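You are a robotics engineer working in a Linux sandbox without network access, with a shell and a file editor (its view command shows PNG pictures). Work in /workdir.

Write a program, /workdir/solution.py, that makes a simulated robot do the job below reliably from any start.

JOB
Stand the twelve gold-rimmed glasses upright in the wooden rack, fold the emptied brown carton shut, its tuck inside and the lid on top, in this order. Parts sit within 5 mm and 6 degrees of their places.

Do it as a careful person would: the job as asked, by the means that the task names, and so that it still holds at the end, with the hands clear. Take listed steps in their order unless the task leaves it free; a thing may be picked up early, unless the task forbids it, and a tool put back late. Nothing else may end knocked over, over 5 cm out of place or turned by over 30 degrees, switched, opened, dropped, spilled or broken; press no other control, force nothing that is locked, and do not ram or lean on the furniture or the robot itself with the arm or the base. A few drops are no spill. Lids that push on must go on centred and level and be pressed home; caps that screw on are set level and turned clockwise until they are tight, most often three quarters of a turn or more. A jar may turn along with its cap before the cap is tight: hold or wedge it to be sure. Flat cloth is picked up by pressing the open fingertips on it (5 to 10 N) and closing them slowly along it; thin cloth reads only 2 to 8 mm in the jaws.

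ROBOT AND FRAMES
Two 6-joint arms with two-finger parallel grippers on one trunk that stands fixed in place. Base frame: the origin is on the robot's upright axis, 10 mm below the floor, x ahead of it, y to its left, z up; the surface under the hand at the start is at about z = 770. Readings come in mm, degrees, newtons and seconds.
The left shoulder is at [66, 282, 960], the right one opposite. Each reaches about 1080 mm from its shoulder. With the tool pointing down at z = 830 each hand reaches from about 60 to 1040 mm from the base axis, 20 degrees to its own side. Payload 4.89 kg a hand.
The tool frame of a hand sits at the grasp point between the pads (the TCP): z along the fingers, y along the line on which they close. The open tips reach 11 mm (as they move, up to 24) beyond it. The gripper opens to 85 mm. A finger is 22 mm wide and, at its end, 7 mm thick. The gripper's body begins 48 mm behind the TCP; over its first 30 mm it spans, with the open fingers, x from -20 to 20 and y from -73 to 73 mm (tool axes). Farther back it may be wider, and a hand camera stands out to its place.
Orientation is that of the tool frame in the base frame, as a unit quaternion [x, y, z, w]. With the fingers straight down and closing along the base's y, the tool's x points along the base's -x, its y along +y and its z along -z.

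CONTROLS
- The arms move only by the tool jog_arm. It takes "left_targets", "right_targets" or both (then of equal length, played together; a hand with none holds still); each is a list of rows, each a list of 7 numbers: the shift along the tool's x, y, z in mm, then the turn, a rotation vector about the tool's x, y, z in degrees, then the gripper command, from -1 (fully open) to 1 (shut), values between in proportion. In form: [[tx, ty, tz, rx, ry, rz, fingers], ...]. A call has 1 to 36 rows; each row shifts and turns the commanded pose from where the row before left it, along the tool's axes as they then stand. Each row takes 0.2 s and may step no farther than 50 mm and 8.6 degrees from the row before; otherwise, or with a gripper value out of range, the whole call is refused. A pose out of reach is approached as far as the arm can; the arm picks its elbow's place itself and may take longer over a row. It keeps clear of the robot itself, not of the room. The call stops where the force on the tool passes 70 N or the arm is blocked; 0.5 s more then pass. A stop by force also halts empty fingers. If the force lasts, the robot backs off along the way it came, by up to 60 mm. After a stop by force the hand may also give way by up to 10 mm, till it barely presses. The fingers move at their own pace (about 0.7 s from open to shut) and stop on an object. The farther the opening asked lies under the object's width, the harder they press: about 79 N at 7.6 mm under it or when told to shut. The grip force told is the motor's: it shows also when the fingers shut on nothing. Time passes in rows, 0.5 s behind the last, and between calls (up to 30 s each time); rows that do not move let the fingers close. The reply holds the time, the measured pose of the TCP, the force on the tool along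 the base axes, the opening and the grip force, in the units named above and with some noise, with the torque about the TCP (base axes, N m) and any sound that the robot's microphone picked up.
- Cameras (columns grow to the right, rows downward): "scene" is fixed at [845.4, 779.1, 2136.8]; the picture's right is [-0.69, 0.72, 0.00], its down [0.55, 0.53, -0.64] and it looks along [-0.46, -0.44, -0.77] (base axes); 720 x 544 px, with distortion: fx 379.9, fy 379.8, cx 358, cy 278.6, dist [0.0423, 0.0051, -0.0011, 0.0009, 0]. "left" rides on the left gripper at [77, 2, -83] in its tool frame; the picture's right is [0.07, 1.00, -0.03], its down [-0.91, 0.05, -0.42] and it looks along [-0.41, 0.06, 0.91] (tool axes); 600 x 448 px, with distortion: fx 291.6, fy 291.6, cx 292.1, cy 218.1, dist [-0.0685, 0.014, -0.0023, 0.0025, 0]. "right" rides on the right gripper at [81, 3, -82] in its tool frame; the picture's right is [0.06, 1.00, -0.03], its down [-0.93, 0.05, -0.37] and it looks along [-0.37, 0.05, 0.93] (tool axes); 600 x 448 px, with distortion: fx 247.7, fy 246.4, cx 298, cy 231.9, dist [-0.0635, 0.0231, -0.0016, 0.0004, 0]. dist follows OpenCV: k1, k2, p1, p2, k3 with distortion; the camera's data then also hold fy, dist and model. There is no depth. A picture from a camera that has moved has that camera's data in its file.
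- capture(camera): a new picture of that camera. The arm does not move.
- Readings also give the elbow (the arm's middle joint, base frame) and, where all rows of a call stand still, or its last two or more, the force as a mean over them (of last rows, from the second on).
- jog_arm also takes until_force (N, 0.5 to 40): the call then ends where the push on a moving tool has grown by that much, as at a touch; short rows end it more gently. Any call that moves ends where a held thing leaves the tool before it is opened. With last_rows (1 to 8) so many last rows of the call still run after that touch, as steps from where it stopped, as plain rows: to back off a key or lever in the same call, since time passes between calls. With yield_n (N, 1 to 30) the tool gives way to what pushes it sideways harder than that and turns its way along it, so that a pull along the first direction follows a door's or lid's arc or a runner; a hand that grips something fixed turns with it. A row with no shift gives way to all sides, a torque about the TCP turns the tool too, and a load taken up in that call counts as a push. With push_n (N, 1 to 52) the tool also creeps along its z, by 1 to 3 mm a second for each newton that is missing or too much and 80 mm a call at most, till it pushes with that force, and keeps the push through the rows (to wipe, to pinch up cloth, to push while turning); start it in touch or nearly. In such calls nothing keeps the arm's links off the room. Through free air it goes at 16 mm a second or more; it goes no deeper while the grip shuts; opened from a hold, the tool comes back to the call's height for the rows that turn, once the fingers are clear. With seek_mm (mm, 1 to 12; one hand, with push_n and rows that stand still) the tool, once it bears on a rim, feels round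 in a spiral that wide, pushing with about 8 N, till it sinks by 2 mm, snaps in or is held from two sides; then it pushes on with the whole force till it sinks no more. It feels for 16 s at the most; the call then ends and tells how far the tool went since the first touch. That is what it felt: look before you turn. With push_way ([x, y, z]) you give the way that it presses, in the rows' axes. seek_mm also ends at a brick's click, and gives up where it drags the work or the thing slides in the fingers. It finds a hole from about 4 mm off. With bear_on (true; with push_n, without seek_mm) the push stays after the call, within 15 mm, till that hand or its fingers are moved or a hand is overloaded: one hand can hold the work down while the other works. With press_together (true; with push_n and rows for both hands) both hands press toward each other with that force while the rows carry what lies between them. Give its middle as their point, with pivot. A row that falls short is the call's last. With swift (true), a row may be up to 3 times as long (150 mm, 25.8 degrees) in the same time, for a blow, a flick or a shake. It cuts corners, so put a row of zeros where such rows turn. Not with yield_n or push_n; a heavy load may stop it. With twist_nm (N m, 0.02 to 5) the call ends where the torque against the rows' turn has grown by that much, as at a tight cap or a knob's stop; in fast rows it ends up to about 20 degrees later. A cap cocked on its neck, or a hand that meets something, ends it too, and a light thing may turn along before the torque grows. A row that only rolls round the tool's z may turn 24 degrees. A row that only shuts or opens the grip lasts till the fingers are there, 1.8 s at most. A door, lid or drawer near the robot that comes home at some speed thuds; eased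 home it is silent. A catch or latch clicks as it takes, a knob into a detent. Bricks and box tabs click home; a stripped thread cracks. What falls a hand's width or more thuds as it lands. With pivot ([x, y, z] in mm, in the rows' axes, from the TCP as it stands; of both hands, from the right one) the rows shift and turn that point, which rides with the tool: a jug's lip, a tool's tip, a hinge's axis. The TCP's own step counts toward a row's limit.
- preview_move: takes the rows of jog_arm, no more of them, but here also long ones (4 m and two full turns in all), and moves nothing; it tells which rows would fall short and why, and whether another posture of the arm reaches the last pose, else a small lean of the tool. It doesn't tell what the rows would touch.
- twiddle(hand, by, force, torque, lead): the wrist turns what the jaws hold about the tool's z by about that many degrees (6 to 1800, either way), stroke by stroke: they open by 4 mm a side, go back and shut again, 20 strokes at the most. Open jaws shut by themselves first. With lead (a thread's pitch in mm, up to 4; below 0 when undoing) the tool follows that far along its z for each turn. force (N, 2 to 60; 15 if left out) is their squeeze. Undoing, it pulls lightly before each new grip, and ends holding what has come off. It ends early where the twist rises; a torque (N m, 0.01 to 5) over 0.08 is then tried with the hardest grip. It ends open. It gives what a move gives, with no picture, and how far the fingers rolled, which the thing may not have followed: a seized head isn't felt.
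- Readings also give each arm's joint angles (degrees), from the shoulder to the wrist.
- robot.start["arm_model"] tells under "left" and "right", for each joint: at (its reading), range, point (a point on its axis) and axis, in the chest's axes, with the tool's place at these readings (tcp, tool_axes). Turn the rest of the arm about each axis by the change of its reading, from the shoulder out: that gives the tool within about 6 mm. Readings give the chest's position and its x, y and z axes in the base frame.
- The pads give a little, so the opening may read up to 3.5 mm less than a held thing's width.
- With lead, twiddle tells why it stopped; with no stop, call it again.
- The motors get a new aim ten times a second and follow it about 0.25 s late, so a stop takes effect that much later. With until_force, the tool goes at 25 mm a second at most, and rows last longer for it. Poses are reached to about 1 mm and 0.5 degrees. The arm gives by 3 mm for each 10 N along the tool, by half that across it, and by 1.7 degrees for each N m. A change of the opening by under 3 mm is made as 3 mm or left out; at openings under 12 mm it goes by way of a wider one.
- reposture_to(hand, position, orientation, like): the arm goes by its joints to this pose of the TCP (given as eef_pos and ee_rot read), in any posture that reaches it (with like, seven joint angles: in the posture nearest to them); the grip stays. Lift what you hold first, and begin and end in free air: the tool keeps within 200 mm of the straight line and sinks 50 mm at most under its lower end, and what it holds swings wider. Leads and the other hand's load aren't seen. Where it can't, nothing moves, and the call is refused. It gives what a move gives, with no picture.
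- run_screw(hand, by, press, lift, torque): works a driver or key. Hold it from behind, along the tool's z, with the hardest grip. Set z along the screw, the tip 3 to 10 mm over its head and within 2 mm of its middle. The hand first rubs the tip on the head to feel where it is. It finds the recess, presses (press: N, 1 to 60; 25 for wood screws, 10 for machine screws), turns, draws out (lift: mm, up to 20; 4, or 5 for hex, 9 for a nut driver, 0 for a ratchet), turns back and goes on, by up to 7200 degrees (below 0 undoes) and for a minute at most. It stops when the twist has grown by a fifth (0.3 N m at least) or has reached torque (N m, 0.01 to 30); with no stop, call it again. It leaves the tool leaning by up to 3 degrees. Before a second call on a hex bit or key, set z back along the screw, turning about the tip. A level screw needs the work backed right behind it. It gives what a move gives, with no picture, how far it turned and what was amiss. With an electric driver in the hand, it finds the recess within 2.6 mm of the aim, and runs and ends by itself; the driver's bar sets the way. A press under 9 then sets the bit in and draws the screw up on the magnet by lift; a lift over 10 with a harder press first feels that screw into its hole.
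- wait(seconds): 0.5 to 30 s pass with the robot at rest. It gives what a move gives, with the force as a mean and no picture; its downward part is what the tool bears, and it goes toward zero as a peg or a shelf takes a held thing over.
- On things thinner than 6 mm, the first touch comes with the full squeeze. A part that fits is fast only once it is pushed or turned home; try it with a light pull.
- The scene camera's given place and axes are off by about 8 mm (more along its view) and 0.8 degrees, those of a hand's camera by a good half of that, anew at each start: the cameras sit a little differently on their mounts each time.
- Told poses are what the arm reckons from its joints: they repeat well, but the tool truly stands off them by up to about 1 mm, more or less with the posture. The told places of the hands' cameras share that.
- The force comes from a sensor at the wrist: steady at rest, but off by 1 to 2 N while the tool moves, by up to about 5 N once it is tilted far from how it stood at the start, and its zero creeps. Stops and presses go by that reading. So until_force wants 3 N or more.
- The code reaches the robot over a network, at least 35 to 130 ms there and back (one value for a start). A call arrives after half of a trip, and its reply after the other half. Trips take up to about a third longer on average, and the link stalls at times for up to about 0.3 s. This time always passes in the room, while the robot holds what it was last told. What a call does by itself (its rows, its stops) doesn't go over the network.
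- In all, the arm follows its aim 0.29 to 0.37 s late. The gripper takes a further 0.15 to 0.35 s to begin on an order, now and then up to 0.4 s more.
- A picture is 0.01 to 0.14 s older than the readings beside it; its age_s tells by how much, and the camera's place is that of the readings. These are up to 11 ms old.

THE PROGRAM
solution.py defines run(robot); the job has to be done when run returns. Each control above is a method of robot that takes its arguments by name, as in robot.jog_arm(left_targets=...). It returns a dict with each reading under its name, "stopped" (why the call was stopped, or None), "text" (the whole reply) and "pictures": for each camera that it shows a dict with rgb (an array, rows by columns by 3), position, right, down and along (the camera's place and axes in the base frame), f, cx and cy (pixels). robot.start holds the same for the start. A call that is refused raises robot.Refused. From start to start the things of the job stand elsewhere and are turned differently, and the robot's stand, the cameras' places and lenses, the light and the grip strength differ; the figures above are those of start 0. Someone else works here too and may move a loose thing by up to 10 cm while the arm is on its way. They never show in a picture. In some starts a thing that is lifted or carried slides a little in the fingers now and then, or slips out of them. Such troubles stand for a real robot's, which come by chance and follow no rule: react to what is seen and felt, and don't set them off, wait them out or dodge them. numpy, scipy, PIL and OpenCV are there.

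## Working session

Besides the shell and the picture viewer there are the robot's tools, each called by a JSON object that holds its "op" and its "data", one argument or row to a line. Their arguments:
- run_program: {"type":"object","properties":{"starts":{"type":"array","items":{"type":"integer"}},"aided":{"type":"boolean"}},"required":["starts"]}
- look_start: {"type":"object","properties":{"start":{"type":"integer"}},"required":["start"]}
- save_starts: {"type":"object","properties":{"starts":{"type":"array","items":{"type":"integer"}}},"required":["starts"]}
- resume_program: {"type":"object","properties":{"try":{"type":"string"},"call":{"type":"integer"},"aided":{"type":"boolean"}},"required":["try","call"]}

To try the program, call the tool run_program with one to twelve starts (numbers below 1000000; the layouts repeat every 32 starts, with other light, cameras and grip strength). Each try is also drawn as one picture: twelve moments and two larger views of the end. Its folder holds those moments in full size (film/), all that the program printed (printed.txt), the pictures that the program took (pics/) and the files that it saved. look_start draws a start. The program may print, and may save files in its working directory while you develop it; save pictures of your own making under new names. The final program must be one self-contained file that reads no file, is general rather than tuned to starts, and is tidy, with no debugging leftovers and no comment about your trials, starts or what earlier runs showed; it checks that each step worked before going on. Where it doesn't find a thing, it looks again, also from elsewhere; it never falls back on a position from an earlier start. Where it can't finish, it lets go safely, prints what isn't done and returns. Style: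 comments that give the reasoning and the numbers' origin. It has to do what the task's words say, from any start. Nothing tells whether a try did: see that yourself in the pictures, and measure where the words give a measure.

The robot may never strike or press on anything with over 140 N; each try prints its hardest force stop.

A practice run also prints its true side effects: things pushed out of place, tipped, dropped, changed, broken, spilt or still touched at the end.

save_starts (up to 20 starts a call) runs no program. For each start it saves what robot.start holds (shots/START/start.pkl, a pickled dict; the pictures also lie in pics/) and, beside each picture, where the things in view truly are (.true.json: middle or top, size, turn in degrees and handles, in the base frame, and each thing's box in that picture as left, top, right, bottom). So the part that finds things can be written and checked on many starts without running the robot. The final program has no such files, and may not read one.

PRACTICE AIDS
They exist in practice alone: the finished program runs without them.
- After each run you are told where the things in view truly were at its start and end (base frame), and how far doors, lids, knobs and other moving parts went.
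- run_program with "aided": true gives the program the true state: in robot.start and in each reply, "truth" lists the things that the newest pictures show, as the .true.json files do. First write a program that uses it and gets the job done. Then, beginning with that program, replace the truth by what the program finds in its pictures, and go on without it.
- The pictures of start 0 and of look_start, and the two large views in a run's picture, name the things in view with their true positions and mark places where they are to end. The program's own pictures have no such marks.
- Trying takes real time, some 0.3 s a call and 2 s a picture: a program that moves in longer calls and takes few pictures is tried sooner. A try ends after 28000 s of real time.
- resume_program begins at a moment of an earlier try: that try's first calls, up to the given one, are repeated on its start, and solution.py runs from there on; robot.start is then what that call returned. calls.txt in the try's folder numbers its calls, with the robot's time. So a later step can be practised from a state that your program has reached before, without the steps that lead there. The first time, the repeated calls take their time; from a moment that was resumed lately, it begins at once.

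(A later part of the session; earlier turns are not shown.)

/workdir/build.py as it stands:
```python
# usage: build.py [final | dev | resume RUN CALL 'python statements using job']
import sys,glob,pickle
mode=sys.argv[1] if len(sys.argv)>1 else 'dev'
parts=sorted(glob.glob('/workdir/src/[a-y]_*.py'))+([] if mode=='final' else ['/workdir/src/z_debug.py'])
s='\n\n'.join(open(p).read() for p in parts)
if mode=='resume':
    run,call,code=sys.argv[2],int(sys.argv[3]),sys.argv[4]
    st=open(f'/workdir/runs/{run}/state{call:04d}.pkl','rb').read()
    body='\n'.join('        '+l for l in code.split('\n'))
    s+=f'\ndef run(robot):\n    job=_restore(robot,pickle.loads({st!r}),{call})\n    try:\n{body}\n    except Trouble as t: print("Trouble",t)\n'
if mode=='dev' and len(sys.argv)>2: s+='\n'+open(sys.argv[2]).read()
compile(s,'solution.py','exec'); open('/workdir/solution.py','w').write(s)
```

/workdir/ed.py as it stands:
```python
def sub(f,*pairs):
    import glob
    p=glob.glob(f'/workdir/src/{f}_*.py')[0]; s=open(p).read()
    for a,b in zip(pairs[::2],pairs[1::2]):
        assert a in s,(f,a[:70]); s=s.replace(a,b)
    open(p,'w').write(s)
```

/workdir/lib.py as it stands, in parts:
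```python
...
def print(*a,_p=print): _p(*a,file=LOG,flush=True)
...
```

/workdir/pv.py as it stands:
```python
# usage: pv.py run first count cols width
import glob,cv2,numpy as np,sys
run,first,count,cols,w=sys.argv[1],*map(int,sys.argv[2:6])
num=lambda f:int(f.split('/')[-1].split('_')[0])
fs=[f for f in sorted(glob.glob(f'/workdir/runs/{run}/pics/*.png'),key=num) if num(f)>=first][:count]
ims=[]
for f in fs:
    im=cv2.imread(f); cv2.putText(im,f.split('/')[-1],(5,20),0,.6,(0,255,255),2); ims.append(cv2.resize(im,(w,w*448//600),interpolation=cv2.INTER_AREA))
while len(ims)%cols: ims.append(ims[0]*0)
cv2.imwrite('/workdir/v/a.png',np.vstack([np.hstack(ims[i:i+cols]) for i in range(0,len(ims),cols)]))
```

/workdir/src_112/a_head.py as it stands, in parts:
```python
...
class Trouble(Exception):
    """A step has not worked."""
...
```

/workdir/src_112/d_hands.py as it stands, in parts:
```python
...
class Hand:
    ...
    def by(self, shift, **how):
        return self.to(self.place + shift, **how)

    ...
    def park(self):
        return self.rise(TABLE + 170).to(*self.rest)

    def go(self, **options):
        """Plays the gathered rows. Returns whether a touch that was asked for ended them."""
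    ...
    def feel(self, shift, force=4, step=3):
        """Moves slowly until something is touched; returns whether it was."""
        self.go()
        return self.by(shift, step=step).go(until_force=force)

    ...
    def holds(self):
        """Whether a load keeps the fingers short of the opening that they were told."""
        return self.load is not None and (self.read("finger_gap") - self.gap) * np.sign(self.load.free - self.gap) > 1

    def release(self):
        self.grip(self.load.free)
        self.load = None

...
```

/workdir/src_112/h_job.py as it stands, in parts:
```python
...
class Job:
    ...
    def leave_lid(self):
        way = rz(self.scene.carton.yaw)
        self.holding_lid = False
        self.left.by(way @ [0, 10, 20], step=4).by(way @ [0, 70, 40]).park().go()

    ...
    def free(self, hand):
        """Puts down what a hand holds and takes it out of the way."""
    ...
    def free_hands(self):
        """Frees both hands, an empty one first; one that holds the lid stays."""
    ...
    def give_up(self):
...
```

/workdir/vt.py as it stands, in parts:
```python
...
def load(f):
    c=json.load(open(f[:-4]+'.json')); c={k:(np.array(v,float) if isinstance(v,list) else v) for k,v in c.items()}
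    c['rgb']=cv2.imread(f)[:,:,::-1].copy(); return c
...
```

```bash
cd /workdir && python3 pv.py 112_start212 0 90 10 190
```

```text
(no output)
```

View /workdir/v/a.png

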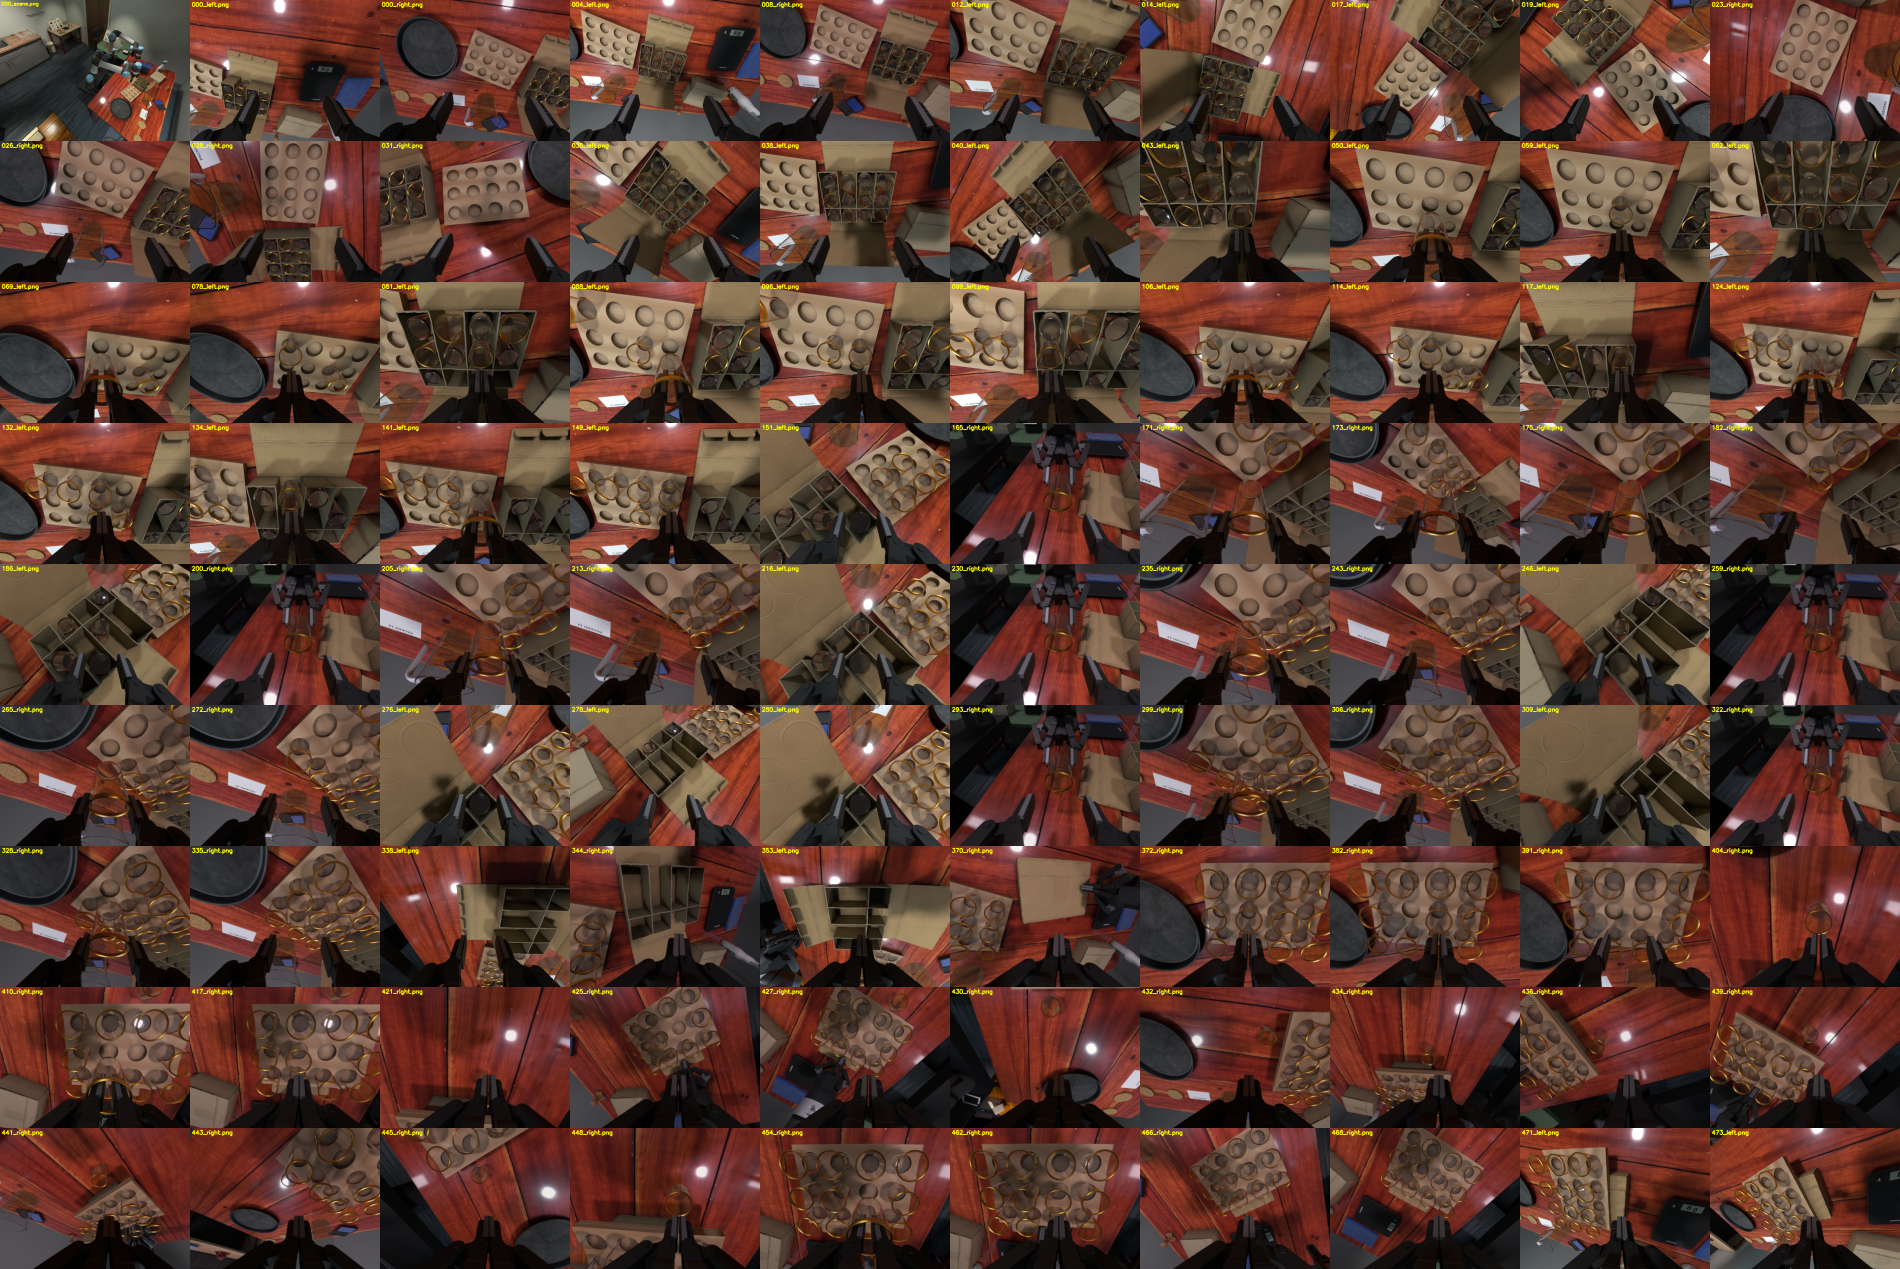

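```bash
cd /workdir && python3 - <<'EOF'
import cv2,numpy as np,json
ims=[cv2.imread(f'runs/112_start212/pics/{n}_right.png') for n in (404,421,448)]
cv2.imwrite('v/a.png',np.hstack(ims))
for n in (404,421,448): print(json.load(open(f'runs/112_start212/pics/{n}_right.json'))['position'])
EOF
sed -n '/^def find_rim/,/^def cue_fields/p' src/c_vision.py; sed -n 1,60p src/c_vision.py
```

```text
[499.8, -300.5, 969.0]
[525.9, -235.2, 969.4]
[530.5, -154.8, 967.7]
def find_rim(view, centre, size, spread, axis=Z, held=False):
    """A gold rim within spread of a point: its middle, its axis, and how plain it is (up to 1).

    A glass that stands can only shift on its ground; one that is held may be off by some 5 mm and
    8 degrees every way.
    """
    if view.sees(centre + 22 * size * around(48, axis)).sum() < 12:
        return centre, axis, 0.0
    eye, axes = view.frame()
    play = np.diag([5.0, 5, 5, 8, 8, 8]) if held else 10 * np.eye(2, 6)
    per_mm = view.picture["f"] / ((centre - eye) @ axes[:, 2])
    gold = cv2.GaussianBlur(view.gold, None, 0.6 * per_mm)

    def contrast(pixels, across):
        """How much more golden a ring is than both its sides; the first index runs round it."""
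        a, b = (gaussian_filter1d(pick(gold, pixels) - pick(gold, pixels + mm * per_mm * across),
                                  1.5, axis=0, mode="wrap").max(-1) for mm in (-3.5, 3.5))
        return 0.9 * np.minimum(a, b) + 0.1 * np.maximum(a, b)

    def ring(v):
        v = v @ play
        return rim_pixels(view, centre + v[:3], turn(v[3:]) @ axis, size)

    def plainness(pixels, across, seen):
        return seen @ np.clip(contrast(pixels, across[:, None]) / 0.15, -1, 1) / max(seen.sum(), 12)

    v = np.zeros(len(play))
    pixels, across, seen = ring(v)
    shifts = np.mgrid[-spread:spread + 1, -spread:spread + 1].reshape(2, -1).T
    shifts = shifts[np.linalg.norm(shifts, axis=1) <= spread] @ (axes.T if held else np.eye(3))[:2]
    moved = pixels[:, None] + view.project(centre + shifts) - view.project(centre)
    centre = centre + shifts[plainness(moved, across, seen).argmax()]
    for reach in (3, 2):
        pixels, across, seen = ring(v)
        offsets = np.arange(-reach, reach + 0.1, 0.2) * per_mm
        strength = contrast(pixels[:, None] + offsets[:, None] * across[:, None], across[:, None])
        hits = pixels + offsets[strength.argmax(1), None] * across
        weight = seen * np.clip(strength.max(1) / 0.1, 0, 1) / per_mm * 1.5
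        v = solve(lambda v: np.r_[weight * np.sum((ring(v)[0] - hits) * across, 1), 0.7 * v], v)
    pixels, across, seen = ring(v)
    v = v @ play
    return centre + v[:3], turn(v[3:]) @ axis, plainness(pixels[:, None], across, seen)[0]


def cues(view, rims):
    """Three directions for each pixel, as complex numbers: of any edge, of a gold line, and of a step to bluer.

    Gold holds less blue than all else, and clear glass tints its ground. Steps of 3 % count in full.
    Edges and lines have no sense, so they are counted twice round. Known rims are left out.
    """
    down, right = np.gradient(np.log(cv2.GaussianBlur(view.rgb, None, 0.8) + 50), axis=(0, 1))
    edge = np.sum((down - 1j * right) ** 2, 2) / (np.sum(down**2 + right**2, 2) + 0.01**2)
    y, x = np.gradient(np.log(cv2.GaussianBlur(view.rgb, None, 1.2) + 8) @ np.float32([0, -1, 1]))
    (yy, xy), (_, xx) = np.gradient(y), np.gradient(x)
    golden = cv2.polylines(np.uint8(xx + yy > 0), np.int32(view.project(rims).round()), True, 0, 6)
    line, step = (f * np.abs(f) / (np.abs(f) ** 2 + 0.014**2) for f in ((yy - xx - 2j * xy) * golden, y - 1j * x))
    return np.dstack([edge, line, step]).astype(np.complex64).view(np.float32)


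def cue_fields(views, others, size, blur):
# -------------------------------------------------------------------------------------- seeing

PLAIN = 0.65  # A rim scores above this; card, wood and a glass's foot stay below.
LIKE = 0.55  # A glass's outline scores above this in eight views; chance edges stay below.


class View:
    """A hand camera's picture, with the pose and opening of that hand."""

    def __init__(self, picture, mount, place, tool, gap):
        self.picture, self.mount, self.place, self.tool, self.gap = picture, mount, place, tool, gap
        self.rgb = rgb = picture["rgb"].astype(np.float32)
        # Differences of logarithms don't depend on the light. Board and card hold more blue than
        # the stained table. Gold has less blue to its green than they have, and less red than the table.
        self.pale = np.log(rgb @ np.float32([0, 0.4, 0.6]) + 10)
        self.gold = np.log(cv2.GaussianBlur(rgb, None, 0.7) + 8) @ np.float32([[-0.1, -1.8], [1, 1.8], [-0.9, 0]])

    def frame(self):
        """The camera's place and axes, put right by the mount's shift and turn."""
        told = np.column_stack([self.picture[k] for k in ("right", "down", "along")])
        return self.picture["position"] + told @ self.mount[:3], told @ turn(self.mount[3:])

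    def project(self, points):
        eye, axes = self.frame()
        lens = self.picture
        ray = (points - eye) @ axes
        x, y = np.moveaxis(np.clip(ray[..., :2] / np.maximum(ray[..., 2:], 1), -1.6, 1.6), -1, 0)
        k1, k2, p1, p2, k3 = lens["dist"]
        r = x * x + y * y
        radial = 1 + r * (k1 + r * (k2 + r * k3))
        column = lens["f"] * (x * radial + 2 * p1 * x * y + p2 * (r + 2 * x * x)) + lens["cx"]
        row = lens["fy"] * (y * radial + 2 * p2 * x * y + p1 * (r + 2 * y * y)) + lens["cy"]
        return np.stack([column, row], -1)

    def sample(self, image, points):
        return pick(image, self.project(points).reshape(len(points), -1, 2)).reshape(points.shape[:-1])

    def sees(self, points):
        """Which points lie in the picture and not behind this hand's fingers."""
        pixels = self.project(points)
        eye, axes = self.frame()
        seen = np.all((pixels > 5) & (pixels < np.array(self.pale.shape[::-1]) - 6), -1)
        seen &= unit(points - eye) @ axes[:, 2] > 0.55
        a, b = (eye - self.place) @ self.tool, (points - self.place) @ self.tool
        for x in (-12, 0, 12):  # Three slices of the 22 mm fingers, whose links spread 35 mm back.
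            t = (a[0] - x) / np.maximum(a[0] - b[..., 0], 1e-6)
            side = np.abs(a[1] + t * (b[..., 1] - a[1])) - self.gap / 2
            back = tip(self.gap) - a[2] - t * (b[..., 2] - a[2])
            spread = 0.7 * np.maximum(back - 35, 0)
            seen &= ~((t < 1) & (back > -3) & (side > -3 - spread) & (side < 17 + spread))
        return seen


def pick(image, pixels):
    return cv2.remap(image, pixels.astype(np.float32), None, cv2.INTER_LINEAR, borderMode=cv2.BORDER_REPLICATE)


def solve(residuals, guess):
    """Least squares that pay little heed to residuals well over 0.7 pixels."""
    return guess + least_squares(lambda step: residuals(guess + step), np.zeros(len(guess)),
```

View /workdir/v/a.png

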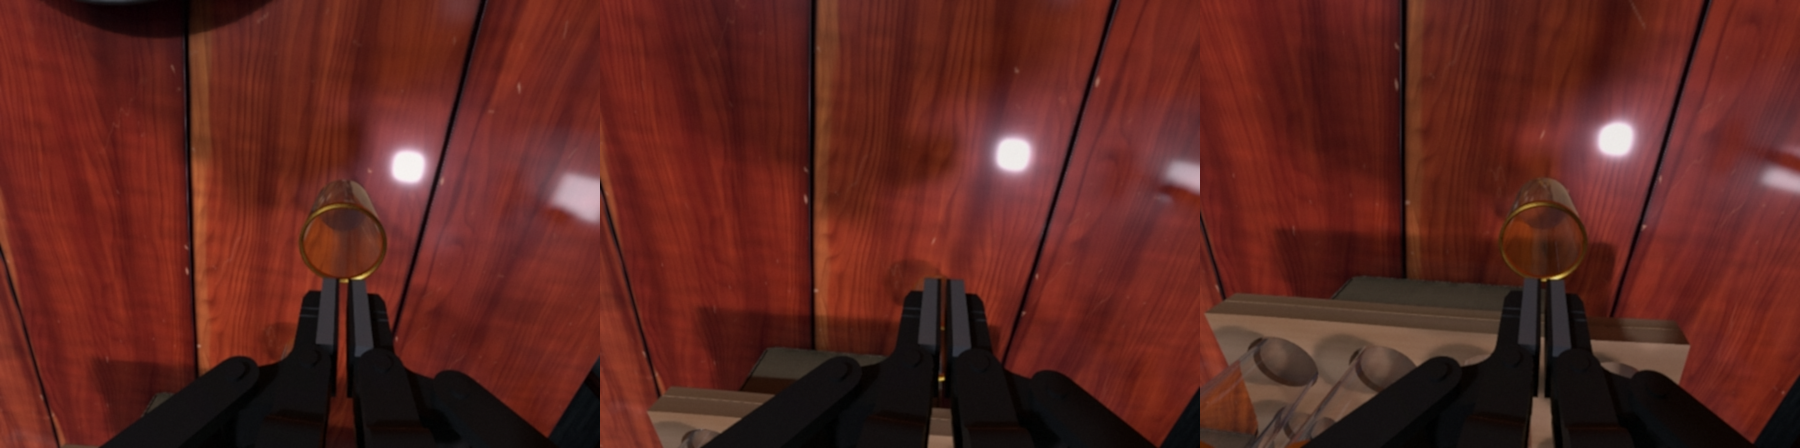

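```bash
cd /workdir && ls; for d in runs/*; do if grep -q "_restore(robot,pickle" $d/solution.py 2>/dev/null; then echo "== $d: $(sed -n '/job=_restore(robot,pickle/,$p' $d/solution.py | tail -n +3 | tr -s ' ' | tr '\n' ';' | cut -c1-150)"; fi; done | tail -50
```

```text
build.py
dev.py
dv.py
e1.py
e10.py
e11.py
e12.py
e13.py
e14.py
e15.py
e16.py
e17.py
e18.py
e19.py
e2.py
e20.py
e21.py
e22.py
e23.py
e24.py
e25.py
e26.py
e27.py
e28.py
e29.py
e3.py
e30.py
e31.py
e32.py
e33.py
e34.py
e35.py
e36.py
e37.py
e38.py
e39.py
e4.py
e40.py
e5.py
e6.py
e7.py
e8.py
e8b.py
e9.py
ed.py
fallback0.py
gl.sh
hd.py
hp.py
kin.py
l2.sh
lg.sh
lib.py
mc.py
off.py
p1.txt
pics
pre.py
pv.py
runs
shots
solution.py
src
src_070
src_084
src_104
src_106
src_108
src_112
src_old
st.py
start0
summ.py
t1.py
t10.py
t11.py
t12.py
t13.py
t14.py
t15.py
t16.py
t17.py
t18.py
t19.py
t2.py
t20.py
t21.py
t3.py
t30.py
t31.py
t32.py
t33.py
t34.py
t35.py
t36.py
t37.py
t38.py
t39.py
t4.py
t40.py
t41.py
t42.py
t43.py
t44.py
t45.py
t46.py
t47.py
t48.py
t49.py
t5.py
t50.py
t6.py
t7.py
t8.py
t9.py
tl.sh
tr.sh
up.py
v
vt.py
x1.py
x2.py
x3.py
== runs/062_start59:  ; f,s,L,R=job.folder,job.scene,job.left,job.right; c=s.carton; f.pull(lambda: 140*rz(c.yaw)@-X); def pin(a,b):; crease=c.at(FRONT_CREASE+FRONT_WALL*r
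== runs/063_start59:  ; g0=Hand.go; def go(s,**k):; had=bool(s.rows); r=g0(s,**k); if had and watch: s.link.call("capture",camera="right"); s.link.call("capture",camera="l
== runs/064_start59:  ; f,s,L,R=job.folder,job.scene,job.left,job.right; c=s.carton; def see(): L.go(); L.link.call("capture",camera="left"); f.pull(lambda: 140*rz(c.yaw)@
== runs/065_start59:  ; watch(); job.fold(); watch.on=False; job.weigh_down(); except Trouble as t: print("Trouble",t);
== runs/066_start59:  ; watch(); job.fold(); watch.on=False; job.weigh_down(); except Trouble as t: print("Trouble",t);
== runs/067_start59:  ; job.fold(); watch(); L,R=job.left,job.right;c=job.scene.carton; for F in (8,5,3,2): L.bear_down(F); for k in range(8): L.by(5*Z,step=1).go(); L.by(
== runs/068_start59:  ; job.fold(); watch(); L,R=job.left,job.right;c=job.scene.carton; for F in (8,5,3,2): L.bear_down(F); for k in range(8): L.by(5*Z,step=1).go(); L.by(
== runs/069_start59:  ; job.fold(); watch(); L,R=job.left,job.right;c=job.scene.carton; L.pause(3).go(); for k in range(12): L.by(1.5*Z,step=1).pause(4).go(); for k in ran
== runs/071_start34:  ; f,L,R=job.folder,job.left,job.right;carton=job.scene.carton; def behind(wall, lid):; local = BACK_CREASE + BACK_WALL * ray(90 + wall) + 97 * ray(wa
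== runs/073_start33:  f=job.folder; right=job.right; left=job.left; f.pin(right, oriented(35, 0, 0), [10, -60, 180], -CELL_WIDTH); for angle in np.linspace(4, RAISED, 9): 
== runs/076_start33:  f=job.folder; right=job.right; left=job.left; def pv(h,name,*poses):; for p in poses: h.to(*p); rows,h.rows=h.rows,[]; h.settle(); r=robot.preview_mo
== runs/077_start33:  f=job.folder; right=job.right; left=job.left; right.to(*f.propping(180),swing=3); right.bear_down(15); f.fold_lid(); job.free_hands(); for tw,le in (
== runs/078_start33:  f=job.folder; right=job.right; left=job.left; right.to(*f.propping(180),swing=3); right.bear_down(15); f.fold_lid(); job.fold_begun=True; job.recover
== runs/079_start33:  f=job.folder; r=job.right; c=job.scene.carton; def pv(place,tool):; p0,t0=r.measured(); row=np.r_[(place-p0)@t0,Rotation.from_matrix(t0.T@tool).as_ro
== runs/080_start33:  job.work(); except Trouble as t: print("Trouble",t);
== runs/082_start31:  f=job.folder; r=job.right; c=job.scene.carton; def pv(place,tool):; p0,t0=r.measured(); row=np.r_[(place-p0)@t0,Rotation.from_matrix(t0.T@tool).as_ro
== runs/083_start31:  job.left.load=Load(job.left,Z,Z,14,"tuck"); f=job.folder; f.raise_front(); f.fold_flap(); f.fold_lid(); job.shut=job.holding_lid=True; job.work(); ex
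== runs/085_start66:  watch(); Folder.fold_lid=lambda s:None; job.fold(); except Trouble as t: print("Trouble",t);
== runs/086_start66:  watch(); Folder.fold_lid=lambda s:None; job.fold(); except Trouble as t: print("Trouble",t);
== runs/087_start70:  job.free_hands(); h=job.left; h.rise(job.glasses.clear()+70,gap=0); def look_for_x():; for d in (310,230):; for tw,le in ((90,-15),(120,0),(45,0),(0,
== runs/088_start70:  job.recover(); job.work(); except Trouble as t: print("Trouble",t);
== runs/089_start70:  go0=Hand.go; def go(s,**k):; rows=s.rows; if len(rows)<100: return go0(s,**k); for i in range(0,108,9): s.rows=rows[i:i+9]; go0(s); s.link.call("capt
== runs/090_start70:  go0=Hand.go; def go(s,**k):; rows=s.rows; if len(rows)<100: return go0(s,**k); for i in range(0,108,9): s.rows=rows[i:i+9]; go0(s); s.link.call("capt
== runs/091_start66:  go0=Hand.go; def go(s,**k):; rows=s.rows; if len(rows)<100: return go0(s,**k); for i in range(0,108,9): s.rows=rows[i:i+9]; go0(s); s.link.call("capt
== runs/092_start66:  go0=Hand.go; def go(s,**k):; rows=s.rows; if len(rows)<100: return go0(s,**k); for i in range(0,108,9): s.rows=rows[i:i+9]; go0(s); s.link.call("capt
== runs/093_start83:  job.recover(); while job.glasses.loose: job.glasses.rack_loose(); except Trouble as t: print("Trouble",t);
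== runs/094_start83:  while job.glasses.loose: job.glasses.rack_loose(); except Trouble as t: print("Trouble",t);
== runs/095_start83:  while job.glasses.loose: job.glasses.rack_loose(); except Trouble as t: print("Trouble",t);
== runs/097_start125:  job.recover(); print(job.glasses.upturned, job.glasses.loose); job.unpack(); print(job.undone()); except Trouble as t: print("Trouble",t);
== runs/098_start125:  g=job.glasses; print(g.upright,g.upturned); g.upright.clear(); g.upturned.pop(0); g.upturned.pop(); g.upturned.pop(); job.recover(); print(g.upright,
== runs/099_start101:  def show(tag):; T={}; for c in ('scene','right','left'):; r=robot.capture(camera=c); T.update({t['name'][13:]:t.get('now',t.get('tilt')) for t in r['
== runs/100_start101:  def show(tag):; T={}; for c in ('scene','right','left'):; r=robot.capture(camera=c); T.update({t['name'][13:]:t.get('now',t.get('tilt')) for t in r['
== runs/102_start110:  g=job.glasses; g.rack_loose(); print(g.loose); g.rack_loose(); print(g.loose, len(g.racked)); except Trouble as t: print("Trouble",t);
== runs/103_start108:  for k in range(3):; try: job.recover(); job.work(); break; except Trouble as t: print(t); print(job.undone()); except Trouble as t: print("Trouble",t
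== runs/104_start108:  for k in range(3):; try: job.recover(); job.work(); break; except Trouble as t: print(t); print(job.undone()); except Trouble as t: print("Trouble",t
== runs/106_start113:  job.work(); print(job.undone()); except Trouble as t: print("Trouble",t);
== runs/110_start165:  g=job.glasses; h=job.left; for k,(seat,lean) in enumerate((((0.5,2.5),25),((0.5,2.4),75),((0.6,2.5),50))):; g.take_by_foot(g.carton.at(g.make_room(g.
== runs/111_start165:  g=job.glasses; h=job.left; for k,(seat,head,lean) in enumerate((((0.5,2.5),135,-70),((0.5,2.5),90,-75),((0.4,2.6),120,-50))):; g.take_by_foot(g.carto
```

```bash
cd /workdir && cat > /tmp/e.py <<'EOF'
from ed import sub
sub('h', '''        if not hand.feel(place - 10 * Z - hand.place, force=12, step=2) or abs(hand.place[2] - place[2]) > 4:
            raise Trouble("the rack did not come to rest")
''', '''        touched = hand.feel(place - 10 * Z - hand.place, force=12, step=2)
        # Heights by touch are good to 4 mm; the rack may also have slid down the 8 mm by which it is held.
        if not touched or not -4 < hand.place[2] - place[2] < 12:
            raise Trouble("the rack did not come to rest")
''', '''    def give_up(self):
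        if self.holding_lid:
            with contextlib.suppress(Trouble):
                self.free(self.right)
            with contextlib.suppress(Trouble):
                self.leave_lid()
        with contextlib.suppress(Trouble):
            self.free_hands()
''', '''    def give_up(self):
        """Clears the hands. What can't be put away is lowered onto whatever is below it."""
        if self.holding_lid:
            with contextlib.suppress(Trouble):
                self.free(self.right)
            with contextlib.suppress(Trouble):
                self.leave_lid()
        with contextlib.suppress(Trouble):
            self.free_hands()
        for hand in (self.left, self.right):
            with contextlib.suppress(Trouble):
                if hand.holds() and hand.feel((self.scene.table - hand.place[2]) * Z, force=12):
                    hand.release()
                    hand.by(45 * Z, step=15).park().go()
''')
EOF
PYTHONPATH=. python3 /tmp/e.py; for d in runs/10[0-9]* runs/09[6-9]*; do [ -f $d/log.txt ] && grep -H "== weigh_down" $d/log.txt; done | tail -8
```

```text
runs/096_start114/log.txt:== weigh_down () after call 356
runs/096_start116/log.txt:== weigh_down () after call 322
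runs/096_start119/log.txt:== weigh_down () after call 318
runs/096_start120/log.txt:== weigh_down () after call 318
runs/096_start121/log.txt:== weigh_down () after call 318
runs/096_start124/log.txt:== weigh_down () after call 322
runs/096_start97/log.txt:== weigh_down () after call 338
runs/096_start99/log.txt:== weigh_down () after call 360
```

```bash
cd /workdir && python3 build.py dev
```

```text
(no output)
```

{"op": "run_program", "data": {
  "starts": [221],
  "aided": true
}}

```text
start 221: the program ran to its end; ended at 932 s after 395 calls; force stops 0; side effects: none; picture: runs/117_start221/film.png
truly, at the start (base frame, mm): wooden glass rack middle [756.0, -96.0, 768.0], turned -104.0 degrees; gold-rimmed shot glass middle [897.0, 255.0, 794.0], turned -99.0 degrees; gold-rimmed shot glass middle [889.0, 201.0, 794.0], turned -99.0 degrees; gold-rimmed shot glass middle [880.0, 147.0, 794.0], turned -99.0 degrees; gold-rimmed shot glass middle [871.0, 92.0, 794.0], turned -99.0 degrees; gold-rimmed shot glass middle [841.0, 264.0, 794.0], turned -99.0 degrees; gold-rimmed shot glass middle [833.0, 210.0, 794.0], turned -99.0 degrees; gold-rimmed shot glass middle [824.0, 156.0, 794.0], turned -99.0 degrees; gold-rimmed shot glass middle [815.0, 101.0, 794.0], turned -99.0 degrees; gold-rimmed shot glass middle [785.0, 273.0, 794.0], turned -99.0 degrees; gold-rimmed shot glass middle [777.0, 219.0, 794.0], turned -99.0 degrees; gold-rimmed shot glass middle [768.0, 164.0, 794.0], turned -99.0 degrees; gold-rimmed shot glass middle [759.0, 110.0, 794.0], turned -99.0 degrees; brown carton middle [828.0, 183.0, 793.0], turned -99.0 degrees; kitchen scale tare button middle [609.0, 425.0, 777.0], slid to -0.0 (shut 0.0, open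 2.0); brown carton slotted tuck middle [624.0, 215.0, 771.0], turned to 40.0 degrees (shut 0.0, open 80.0)
truly, at the end (base frame, mm): wooden glass rack middle [592.0, 148.0, 843.0], turned 0.0 degrees; gold-rimmed shot glass middle [624.0, 147.0, 876.0], turned -10.0 degrees; gold-rimmed shot glass middle [691.0, 149.0, 877.0], turned 143.0 degrees; gold-rimmed shot glass middle [691.0, 81.0, 876.0], turned 4.0 degrees; gold-rimmed shot glass middle [559.0, 147.0, 876.0], turned 125.0 degrees; gold-rimmed shot glass middle [691.0, 213.0, 877.0], turned 140.0 degrees; gold-rimmed shot glass middle [493.0, 148.0, 876.0], turned 4.0 degrees; gold-rimmed shot glass middle [624.0, 215.0, 876.0], turned 140.0 degrees; gold-rimmed shot glass middle [625.0, 81.0, 876.0], turned 5.0 degrees; gold-rimmed shot glass middle [558.0, 82.0, 876.0], turned 4.0 degrees; gold-rimmed shot glass middle [558.0, 214.0, 876.0], turned 147.0 degrees; gold-rimmed shot glass middle [492.0, 81.0, 876.0], turned 4.0 degrees; gold-rimmed shot glass middle [492.0, 214.0, 876.0], turned 140.0 degrees; brown carton middle [617.0, 191.0, 793.0], turned -90.0 degrees; brown carton top flap middle [557.0, 191.0, 831.0], turned to -0.0 degrees (shut 0.0, open 100.0); brown carton front wall middle [529.0, 191.0, 795.0], turned to 0.4 degrees (shut 0.0, open 90.0)
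truly, parts that move: kitchen scale tare button slides from 0 (shut) to 2 (open) mm: -0 at the start, -0 to -0 on the way, -0 at the end; brown carton slotted tuck turns from 0 (shut) to 80 (open) degrees: 40 at the start, -1.5 to 40.2 on the way, 1.9 at the end; brown carton lid turns from 0 (shut) to 100 (open) degrees: 60 at the start, -0 to 60.6 on the way, -0 at the end; brown carton front wall turns from 0 (shut) to 90 (open) degrees: 90 at the start, 0.4 to 90 on the way, 0.4 at the end; brown carton back wall turns from 0 (shut) to 90 (open) degrees: 40.2 at the start, 40.2 to 42.3 on the way, 42.3 at the end; brown carton top flap turns from 0 (shut) to 100 (open) degrees: 87.1 at the start, -0 to 91.3 on the way, -0 at the end
Done.
```

```bash
cd /workdir && grep -n "== weigh_down\|== take_rack\|set_rack\|grip<take_rack" runs/117_start221/log.txt | cut -c1-220
```

```text
469:== weigh_down () after call 322
470:== take_rack () after call 322
499:c346  r t803 grip<take_rack<weigh_down<work [756.2 -96.2 790.7] e [0.4 0.3 0.7] F [ 0.1 -0.2  2.2] gap 24.0   
500:c347  r t811 arrive<set_rack<weigh_down<work [676.4 -96.4 888.6] e [  84.  -243.8   -0.4] F [ -0.5  -0.2 -13.8] gap 24.0   
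501:c348  r t820 arrive<set_rack<weigh_down<work [675.9 119.2 889.5] e [ 83.5 -28.2   0.5] F [ -0.5  -0.6 -14.1] gap 24.0   
502:c349  r t824 arrive<set_rack<weigh_down<work [593.3 147.9 887.8] e [ 0.9  0.5 -1.2] F [ -0.8   0.  -14.3] gap 24.0   
503:c350  r t828 feel<set_rack<weigh_down<work [592.2 148.1 866.5] e [-0.2  0.7  9.5] F [ 1.3  0.5 -8.9] gap 24.0 stopped in row 16 (right hand): the force on the tool changed by as much as was asked; the  
504:c351  r t830 grip<release<set_rack<weigh_down<work [591.9 147.9 866.8] e [-0.3 -0.2  0.3] F [-1.1 -0.5 -0.1] gap 47.5   
505:c352  r t833 set_rack<weigh_down<work [591.3 148.1 973.5] e [-0.9  0.  -0.4] F [-0.4 -0.2 -0.3] gap 47.5   
```

```bash
cd /workdir && python3 build.py resume 117_start221 322 'h=job.right; g=job.glasses; h.gap=0
h.load=Load(h,h.place-32.4*Z,Z,47.3,"rack")
g.racked-=set(MIDDLE); g.loose=[(np.array([601.,-91,826]),Z),(np.array([584.,-160,826]),Z)]
job.scene.carton.place[:2]=[617,194]; job.scene.carton.yaw=-0.6
h.by(16*Z,step=3).go()
job.set_rack(job.rack_on_lid()); job.weighted=True
job.work(); print(job.undone())'
```

```text
(no output)
```

{"op": "resume_program", "data": {
  "try": "112_start221",
  "call": 350
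}}

```text
start 221: the program ran to its end; ended at 932 s after 50 calls; force stops 0; side effects: none; picture: runs/118_start221/film.png
truly, at the start (base frame, mm): wooden glass rack middle [756.0, -96.0, 768.0], turned -104.0 degrees; gold-rimmed shot glass middle [897.0, 255.0, 794.0], turned -99.0 degrees; gold-rimmed shot glass middle [889.0, 201.0, 794.0], turned -99.0 degrees; gold-rimmed shot glass middle [880.0, 147.0, 794.0], turned -99.0 degrees; gold-rimmed shot glass middle [871.0, 92.0, 794.0], turned -99.0 degrees; gold-rimmed shot glass middle [841.0, 264.0, 794.0], turned -99.0 degrees; gold-rimmed shot glass middle [833.0, 210.0, 794.0], turned -99.0 degrees; gold-rimmed shot glass middle [824.0, 156.0, 794.0], turned -99.0 degrees; gold-rimmed shot glass middle [815.0, 101.0, 794.0], turned -99.0 degrees; gold-rimmed shot glass middle [785.0, 273.0, 794.0], turned -99.0 degrees; gold-rimmed shot glass middle [777.0, 219.0, 794.0], turned -99.0 degrees; gold-rimmed shot glass middle [768.0, 164.0, 794.0], turned -99.0 degrees; gold-rimmed shot glass middle [759.0, 110.0, 794.0], turned -99.0 degrees; brown carton middle [828.0, 183.0, 793.0], turned -99.0 degrees; kitchen scale tare button middle [609.0, 425.0, 777.0], slid to -0.0 (shut 0.0, open 2.0); brown carton slotted tuck middle [624.0, 215.0, 771.0], turned to 40.0 degrees (shut 0.0, open 80.0)
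truly, at the end (base frame, mm): wooden glass rack middle [594.0, 151.0, 843.0], turned 0.0 degrees; gold-rimmed shot glass middle [627.0, 151.0, 876.0], turned -10.0 degrees; gold-rimmed shot glass middle [693.0, 151.0, 876.0], turned 143.0 degrees; gold-rimmed shot glass middle [694.0, 84.0, 876.0], turned 4.0 degrees; gold-rimmed shot glass middle [560.0, 150.0, 876.0], turned 127.0 degrees; gold-rimmed shot glass middle [695.0, 215.0, 877.0], turned 139.0 degrees; gold-rimmed shot glass middle [495.0, 152.0, 876.0], turned 4.0 degrees; gold-rimmed shot glass middle [626.0, 218.0, 876.0], turned 144.0 degrees; gold-rimmed shot glass middle [627.0, 84.0, 876.0], turned 4.0 degrees; gold-rimmed shot glass middle [560.0, 85.0, 876.0], turned 4.0 degrees; gold-rimmed shot glass middle [560.0, 219.0, 876.0], turned 140.0 degrees; gold-rimmed shot glass middle [494.0, 86.0, 876.0], turned 5.0 degrees; gold-rimmed shot glass middle [495.0, 219.0, 876.0], turned 149.0 degrees; brown carton middle [617.0, 194.0, 793.0], turned -91.0 degrees; brown carton top flap middle [557.0, 195.0, 831.0], turned to -0.0 degrees (shut 0.0, open 100.0); brown carton front wall middle [529.0, 196.0, 795.0], turned to 0.4 degrees (shut 0.0, open 90.0)
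truly, parts that move: kitchen scale tare button slides from 0 (shut) to 2 (open) mm: -0 at the start, -0 to -0 on the way, -0 at the end; brown carton slotted tuck turns from 0 (shut) to 80 (open) degrees: 40 at the start, 1.7 to 40 on the way, 1.7 at the end; brown carton top flap turns from 0 (shut) to 100 (open) degrees: -0 at the start, -0 to -0 on the way, -0 at the end; brown carton lid turns from 0 (shut) to 100 (open) degrees: -0 at the start, -0 to -0 on the way, -0 at the end; brown carton front wall turns from 0 (shut) to 90 (open) degrees: 0.4 at the start, 0.4 to 0.4 on the way, 0.4 at the end
[]
```

```bash
cd /workdir && ls runs | tail -3 && grep "set_rack" runs/118_start221/log.txt | cut -c1-160; diff -r src src_112; python3 build.py resume 117_start221 322 'def refuse(self, goal):
    hand=self.right; tool=rz(goal.yaw)@DOWN; place=goal.place-tool@hand.load.point
    hand.to(at_height(place,hand.place[2]),tool,step=10,swing=4).arrive()
    hand.feel(place-10*Z-hand.place,force=12,step=2)
    raise Trouble("forced")
Job.set_rack=refuse
for step in (job.work, job.recover):
    try: step()
    except Trouble as t: print(t)
job.give_up(); print(job.undone())'
```

```text
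116_start221
117_start221
118_start221
c326  r t827 arrive<set_rack [594.5 151.1 888.6] e [-0.6  0.1 -0.4] F [ -0.8  -0.7 -14.2] gap 24.0   
c327  r t830 feel<set_rack [594.4 150.9 873.1] e [-0.7 -0.1 16.8] F [ 0.6  0.5 -9.8] gap 24.0 stopped in row 13 (right hand): the force on the tool changed by a
c328  r t832 grip<release<set_rack [594.2 150.8 873.4] e [-0.2 -0.1  0.3] F [-0.7 -0.4  0.1] gap 47.5   
c329  r t834 set_rack [594.  150.5 973.6] e [-0.4 -0.4 -0.3] F [-0.5 -0.3 -0.5] gap 47.5   
diff -r src/h_job.py src_112/h_job.py
71,73c71
<         touched = hand.feel(place - 10 * Z - hand.place, force=12, step=2)
<         # Heights by touch are good to 4 mm; the rack may also have slid down the 8 mm by which it is held.
<         if not touched or not -4 < hand.place[2] - place[2] < 12:
---
>         if not hand.feel(place - 10 * Z - hand.place, force=12, step=2) or abs(hand.place[2] - place[2]) > 4:
250d247
<         """Clears the hands. What can't be put away is lowered onto whatever is below it."""
258,262d254
<         for hand in (self.left, self.right):
<             with contextlib.suppress(Trouble):
<                 if hand.holds() and hand.feel((self.scene.table - hand.place[2]) * Z, force=12):
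<                     hand.release()
<                     hand.by(45 * Z, step=15).park().go()
```

{"op": "resume_program", "data": {
  "try": "117_start221",
  "call": 322
}}

```text
start 221: the program ran to its end; ended at 876 s after 47 calls; force stops 0; side effects: none; picture: runs/119_start221/film.png
truly, at the start (base frame, mm): wooden glass rack middle [756.0, -96.0, 768.0], turned -104.0 degrees; gold-rimmed shot glass middle [897.0, 255.0, 794.0], turned -99.0 degrees; gold-rimmed shot glass middle [889.0, 201.0, 794.0], turned -99.0 degrees; gold-rimmed shot glass middle [880.0, 147.0, 794.0], turned -99.0 degrees; gold-rimmed shot glass middle [871.0, 92.0, 794.0], turned -99.0 degrees; gold-rimmed shot glass middle [841.0, 264.0, 794.0], turned -99.0 degrees; gold-rimmed shot glass middle [833.0, 210.0, 794.0], turned -99.0 degrees; gold-rimmed shot glass middle [824.0, 156.0, 794.0], turned -99.0 degrees; gold-rimmed shot glass middle [815.0, 101.0, 794.0], turned -99.0 degrees; gold-rimmed shot glass middle [785.0, 273.0, 794.0], turned -99.0 degrees; gold-rimmed shot glass middle [777.0, 219.0, 794.0], turned -99.0 degrees; gold-rimmed shot glass middle [768.0, 164.0, 794.0], turned -99.0 degrees; gold-rimmed shot glass middle [759.0, 110.0, 794.0], turned -99.0 degrees; brown carton middle [828.0, 183.0, 793.0], turned -99.0 degrees; kitchen scale tare button middle [609.0, 425.0, 777.0], slid to -0.0 (shut 0.0, open 2.0); brown carton slotted tuck middle [624.0, 215.0, 771.0], turned to 40.0 degrees (shut 0.0, open 80.0)
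truly, at the end (base frame, mm): wooden glass rack middle [756.0, -96.0, 768.0], turned -104.0 degrees; gold-rimmed shot glass middle [584.0, -160.0, 792.0], turned -8.0 degrees; gold-rimmed shot glass middle [733.0, -193.0, 801.0], turned 39.0 degrees; gold-rimmed shot glass middle [667.0, -177.0, 801.0], turned -99.0 degrees; gold-rimmed shot glass middle [599.0, -92.0, 792.0], turned 125.0 degrees; gold-rimmed shot glass middle [795.0, -209.0, 801.0], turned 36.0 degrees; gold-rimmed shot glass middle [780.0, -1.0, 801.0], turned -100.0 degrees; gold-rimmed shot glass middle [814.0, -144.0, 801.0], turned 37.0 degrees; gold-rimmed shot glass middle [683.0, -113.0, 801.0], turned -99.0 degrees; gold-rimmed shot glass middle [700.0, -48.0, 801.0], turned -99.0 degrees; gold-rimmed shot glass middle [828.0, -79.0, 801.0], turned 43.0 degrees; gold-rimmed shot glass middle [715.0, 16.0, 801.0], turned -99.0 degrees; gold-rimmed shot glass middle [844.0, -15.0, 801.0], turned 36.0 degrees; brown carton middle [616.0, 193.0, 793.0], turned -90.0 degrees; brown carton slotted tuck middle [414.0, 194.0, 797.0], turned to 1.9 degrees (shut 0.0, open 80.0); brown carton top flap middle [433.0, 194.0, 774.0], turned to 61.4 degrees (shut 0.0, open 100.0)
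truly, parts that move: kitchen scale tare button slides from 0 (shut) to 2 (open) mm: -0 at the start, -0 to -0 on the way, -0 at the end; brown carton slotted tuck turns from 0 (shut) to 80 (open) degrees: 40 at the start, -1.5 to 40.2 on the way, 1.9 at the end; brown carton lid turns from 0 (shut) to 100 (open) degrees: 60 at the start, -0 to 60.6 on the way, -0 at the end; brown carton front wall turns from 0 (shut) to 90 (open) degrees: 90 at the start, 90 to 90 on the way, 90 at the end; brown carton back wall turns from 0 (shut) to 90 (open) degrees: 40.2 at the start, 40.2 to 42.3 on the way, 42.3 at the end; brown carton top flap turns from 0 (shut) to 100 (open) degrees: 87.7 at the start, -0 to 91.3 on the way, 61.4 at the end
forced
forced
['2 of the glasses are not in the rack', 'the carton is not shut']
```

```bash
cd /workdir && python3 build.py final && cp -r src src_120 && awk 'length>120' solution.py | wc -l && grep -n -i "truth\|pickle\|open(\|log(" solution.py; python3 -m pyflakes solution.py 2>/dev/null; wc -l solution.py; ls runs | sed 's/.*start//' | sort -n | uniq | tail -3
```

```text
0
191:        self.pale = np.log(rgb @ np.float32([0, 0.4, 0.6]) + 10)
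192:        self.gold = np.log(cv2.GaussianBlur(rgb, None, 0.7) + 8) @ np.float32([[-0.1, -1.8], [1, 1.8], [-0.9, 0]])
400:    down, right = np.gradient(np.log(cv2.GaussianBlur(view.rgb, None, 0.8) + 50), axis=(0, 1))
402:    y, x = np.gradient(np.log(cv2.GaussianBlur(view.rgb, None, 1.2) + 8) @ np.float32([0, -1, 1]))
1571 solution.py
220
221
222
```

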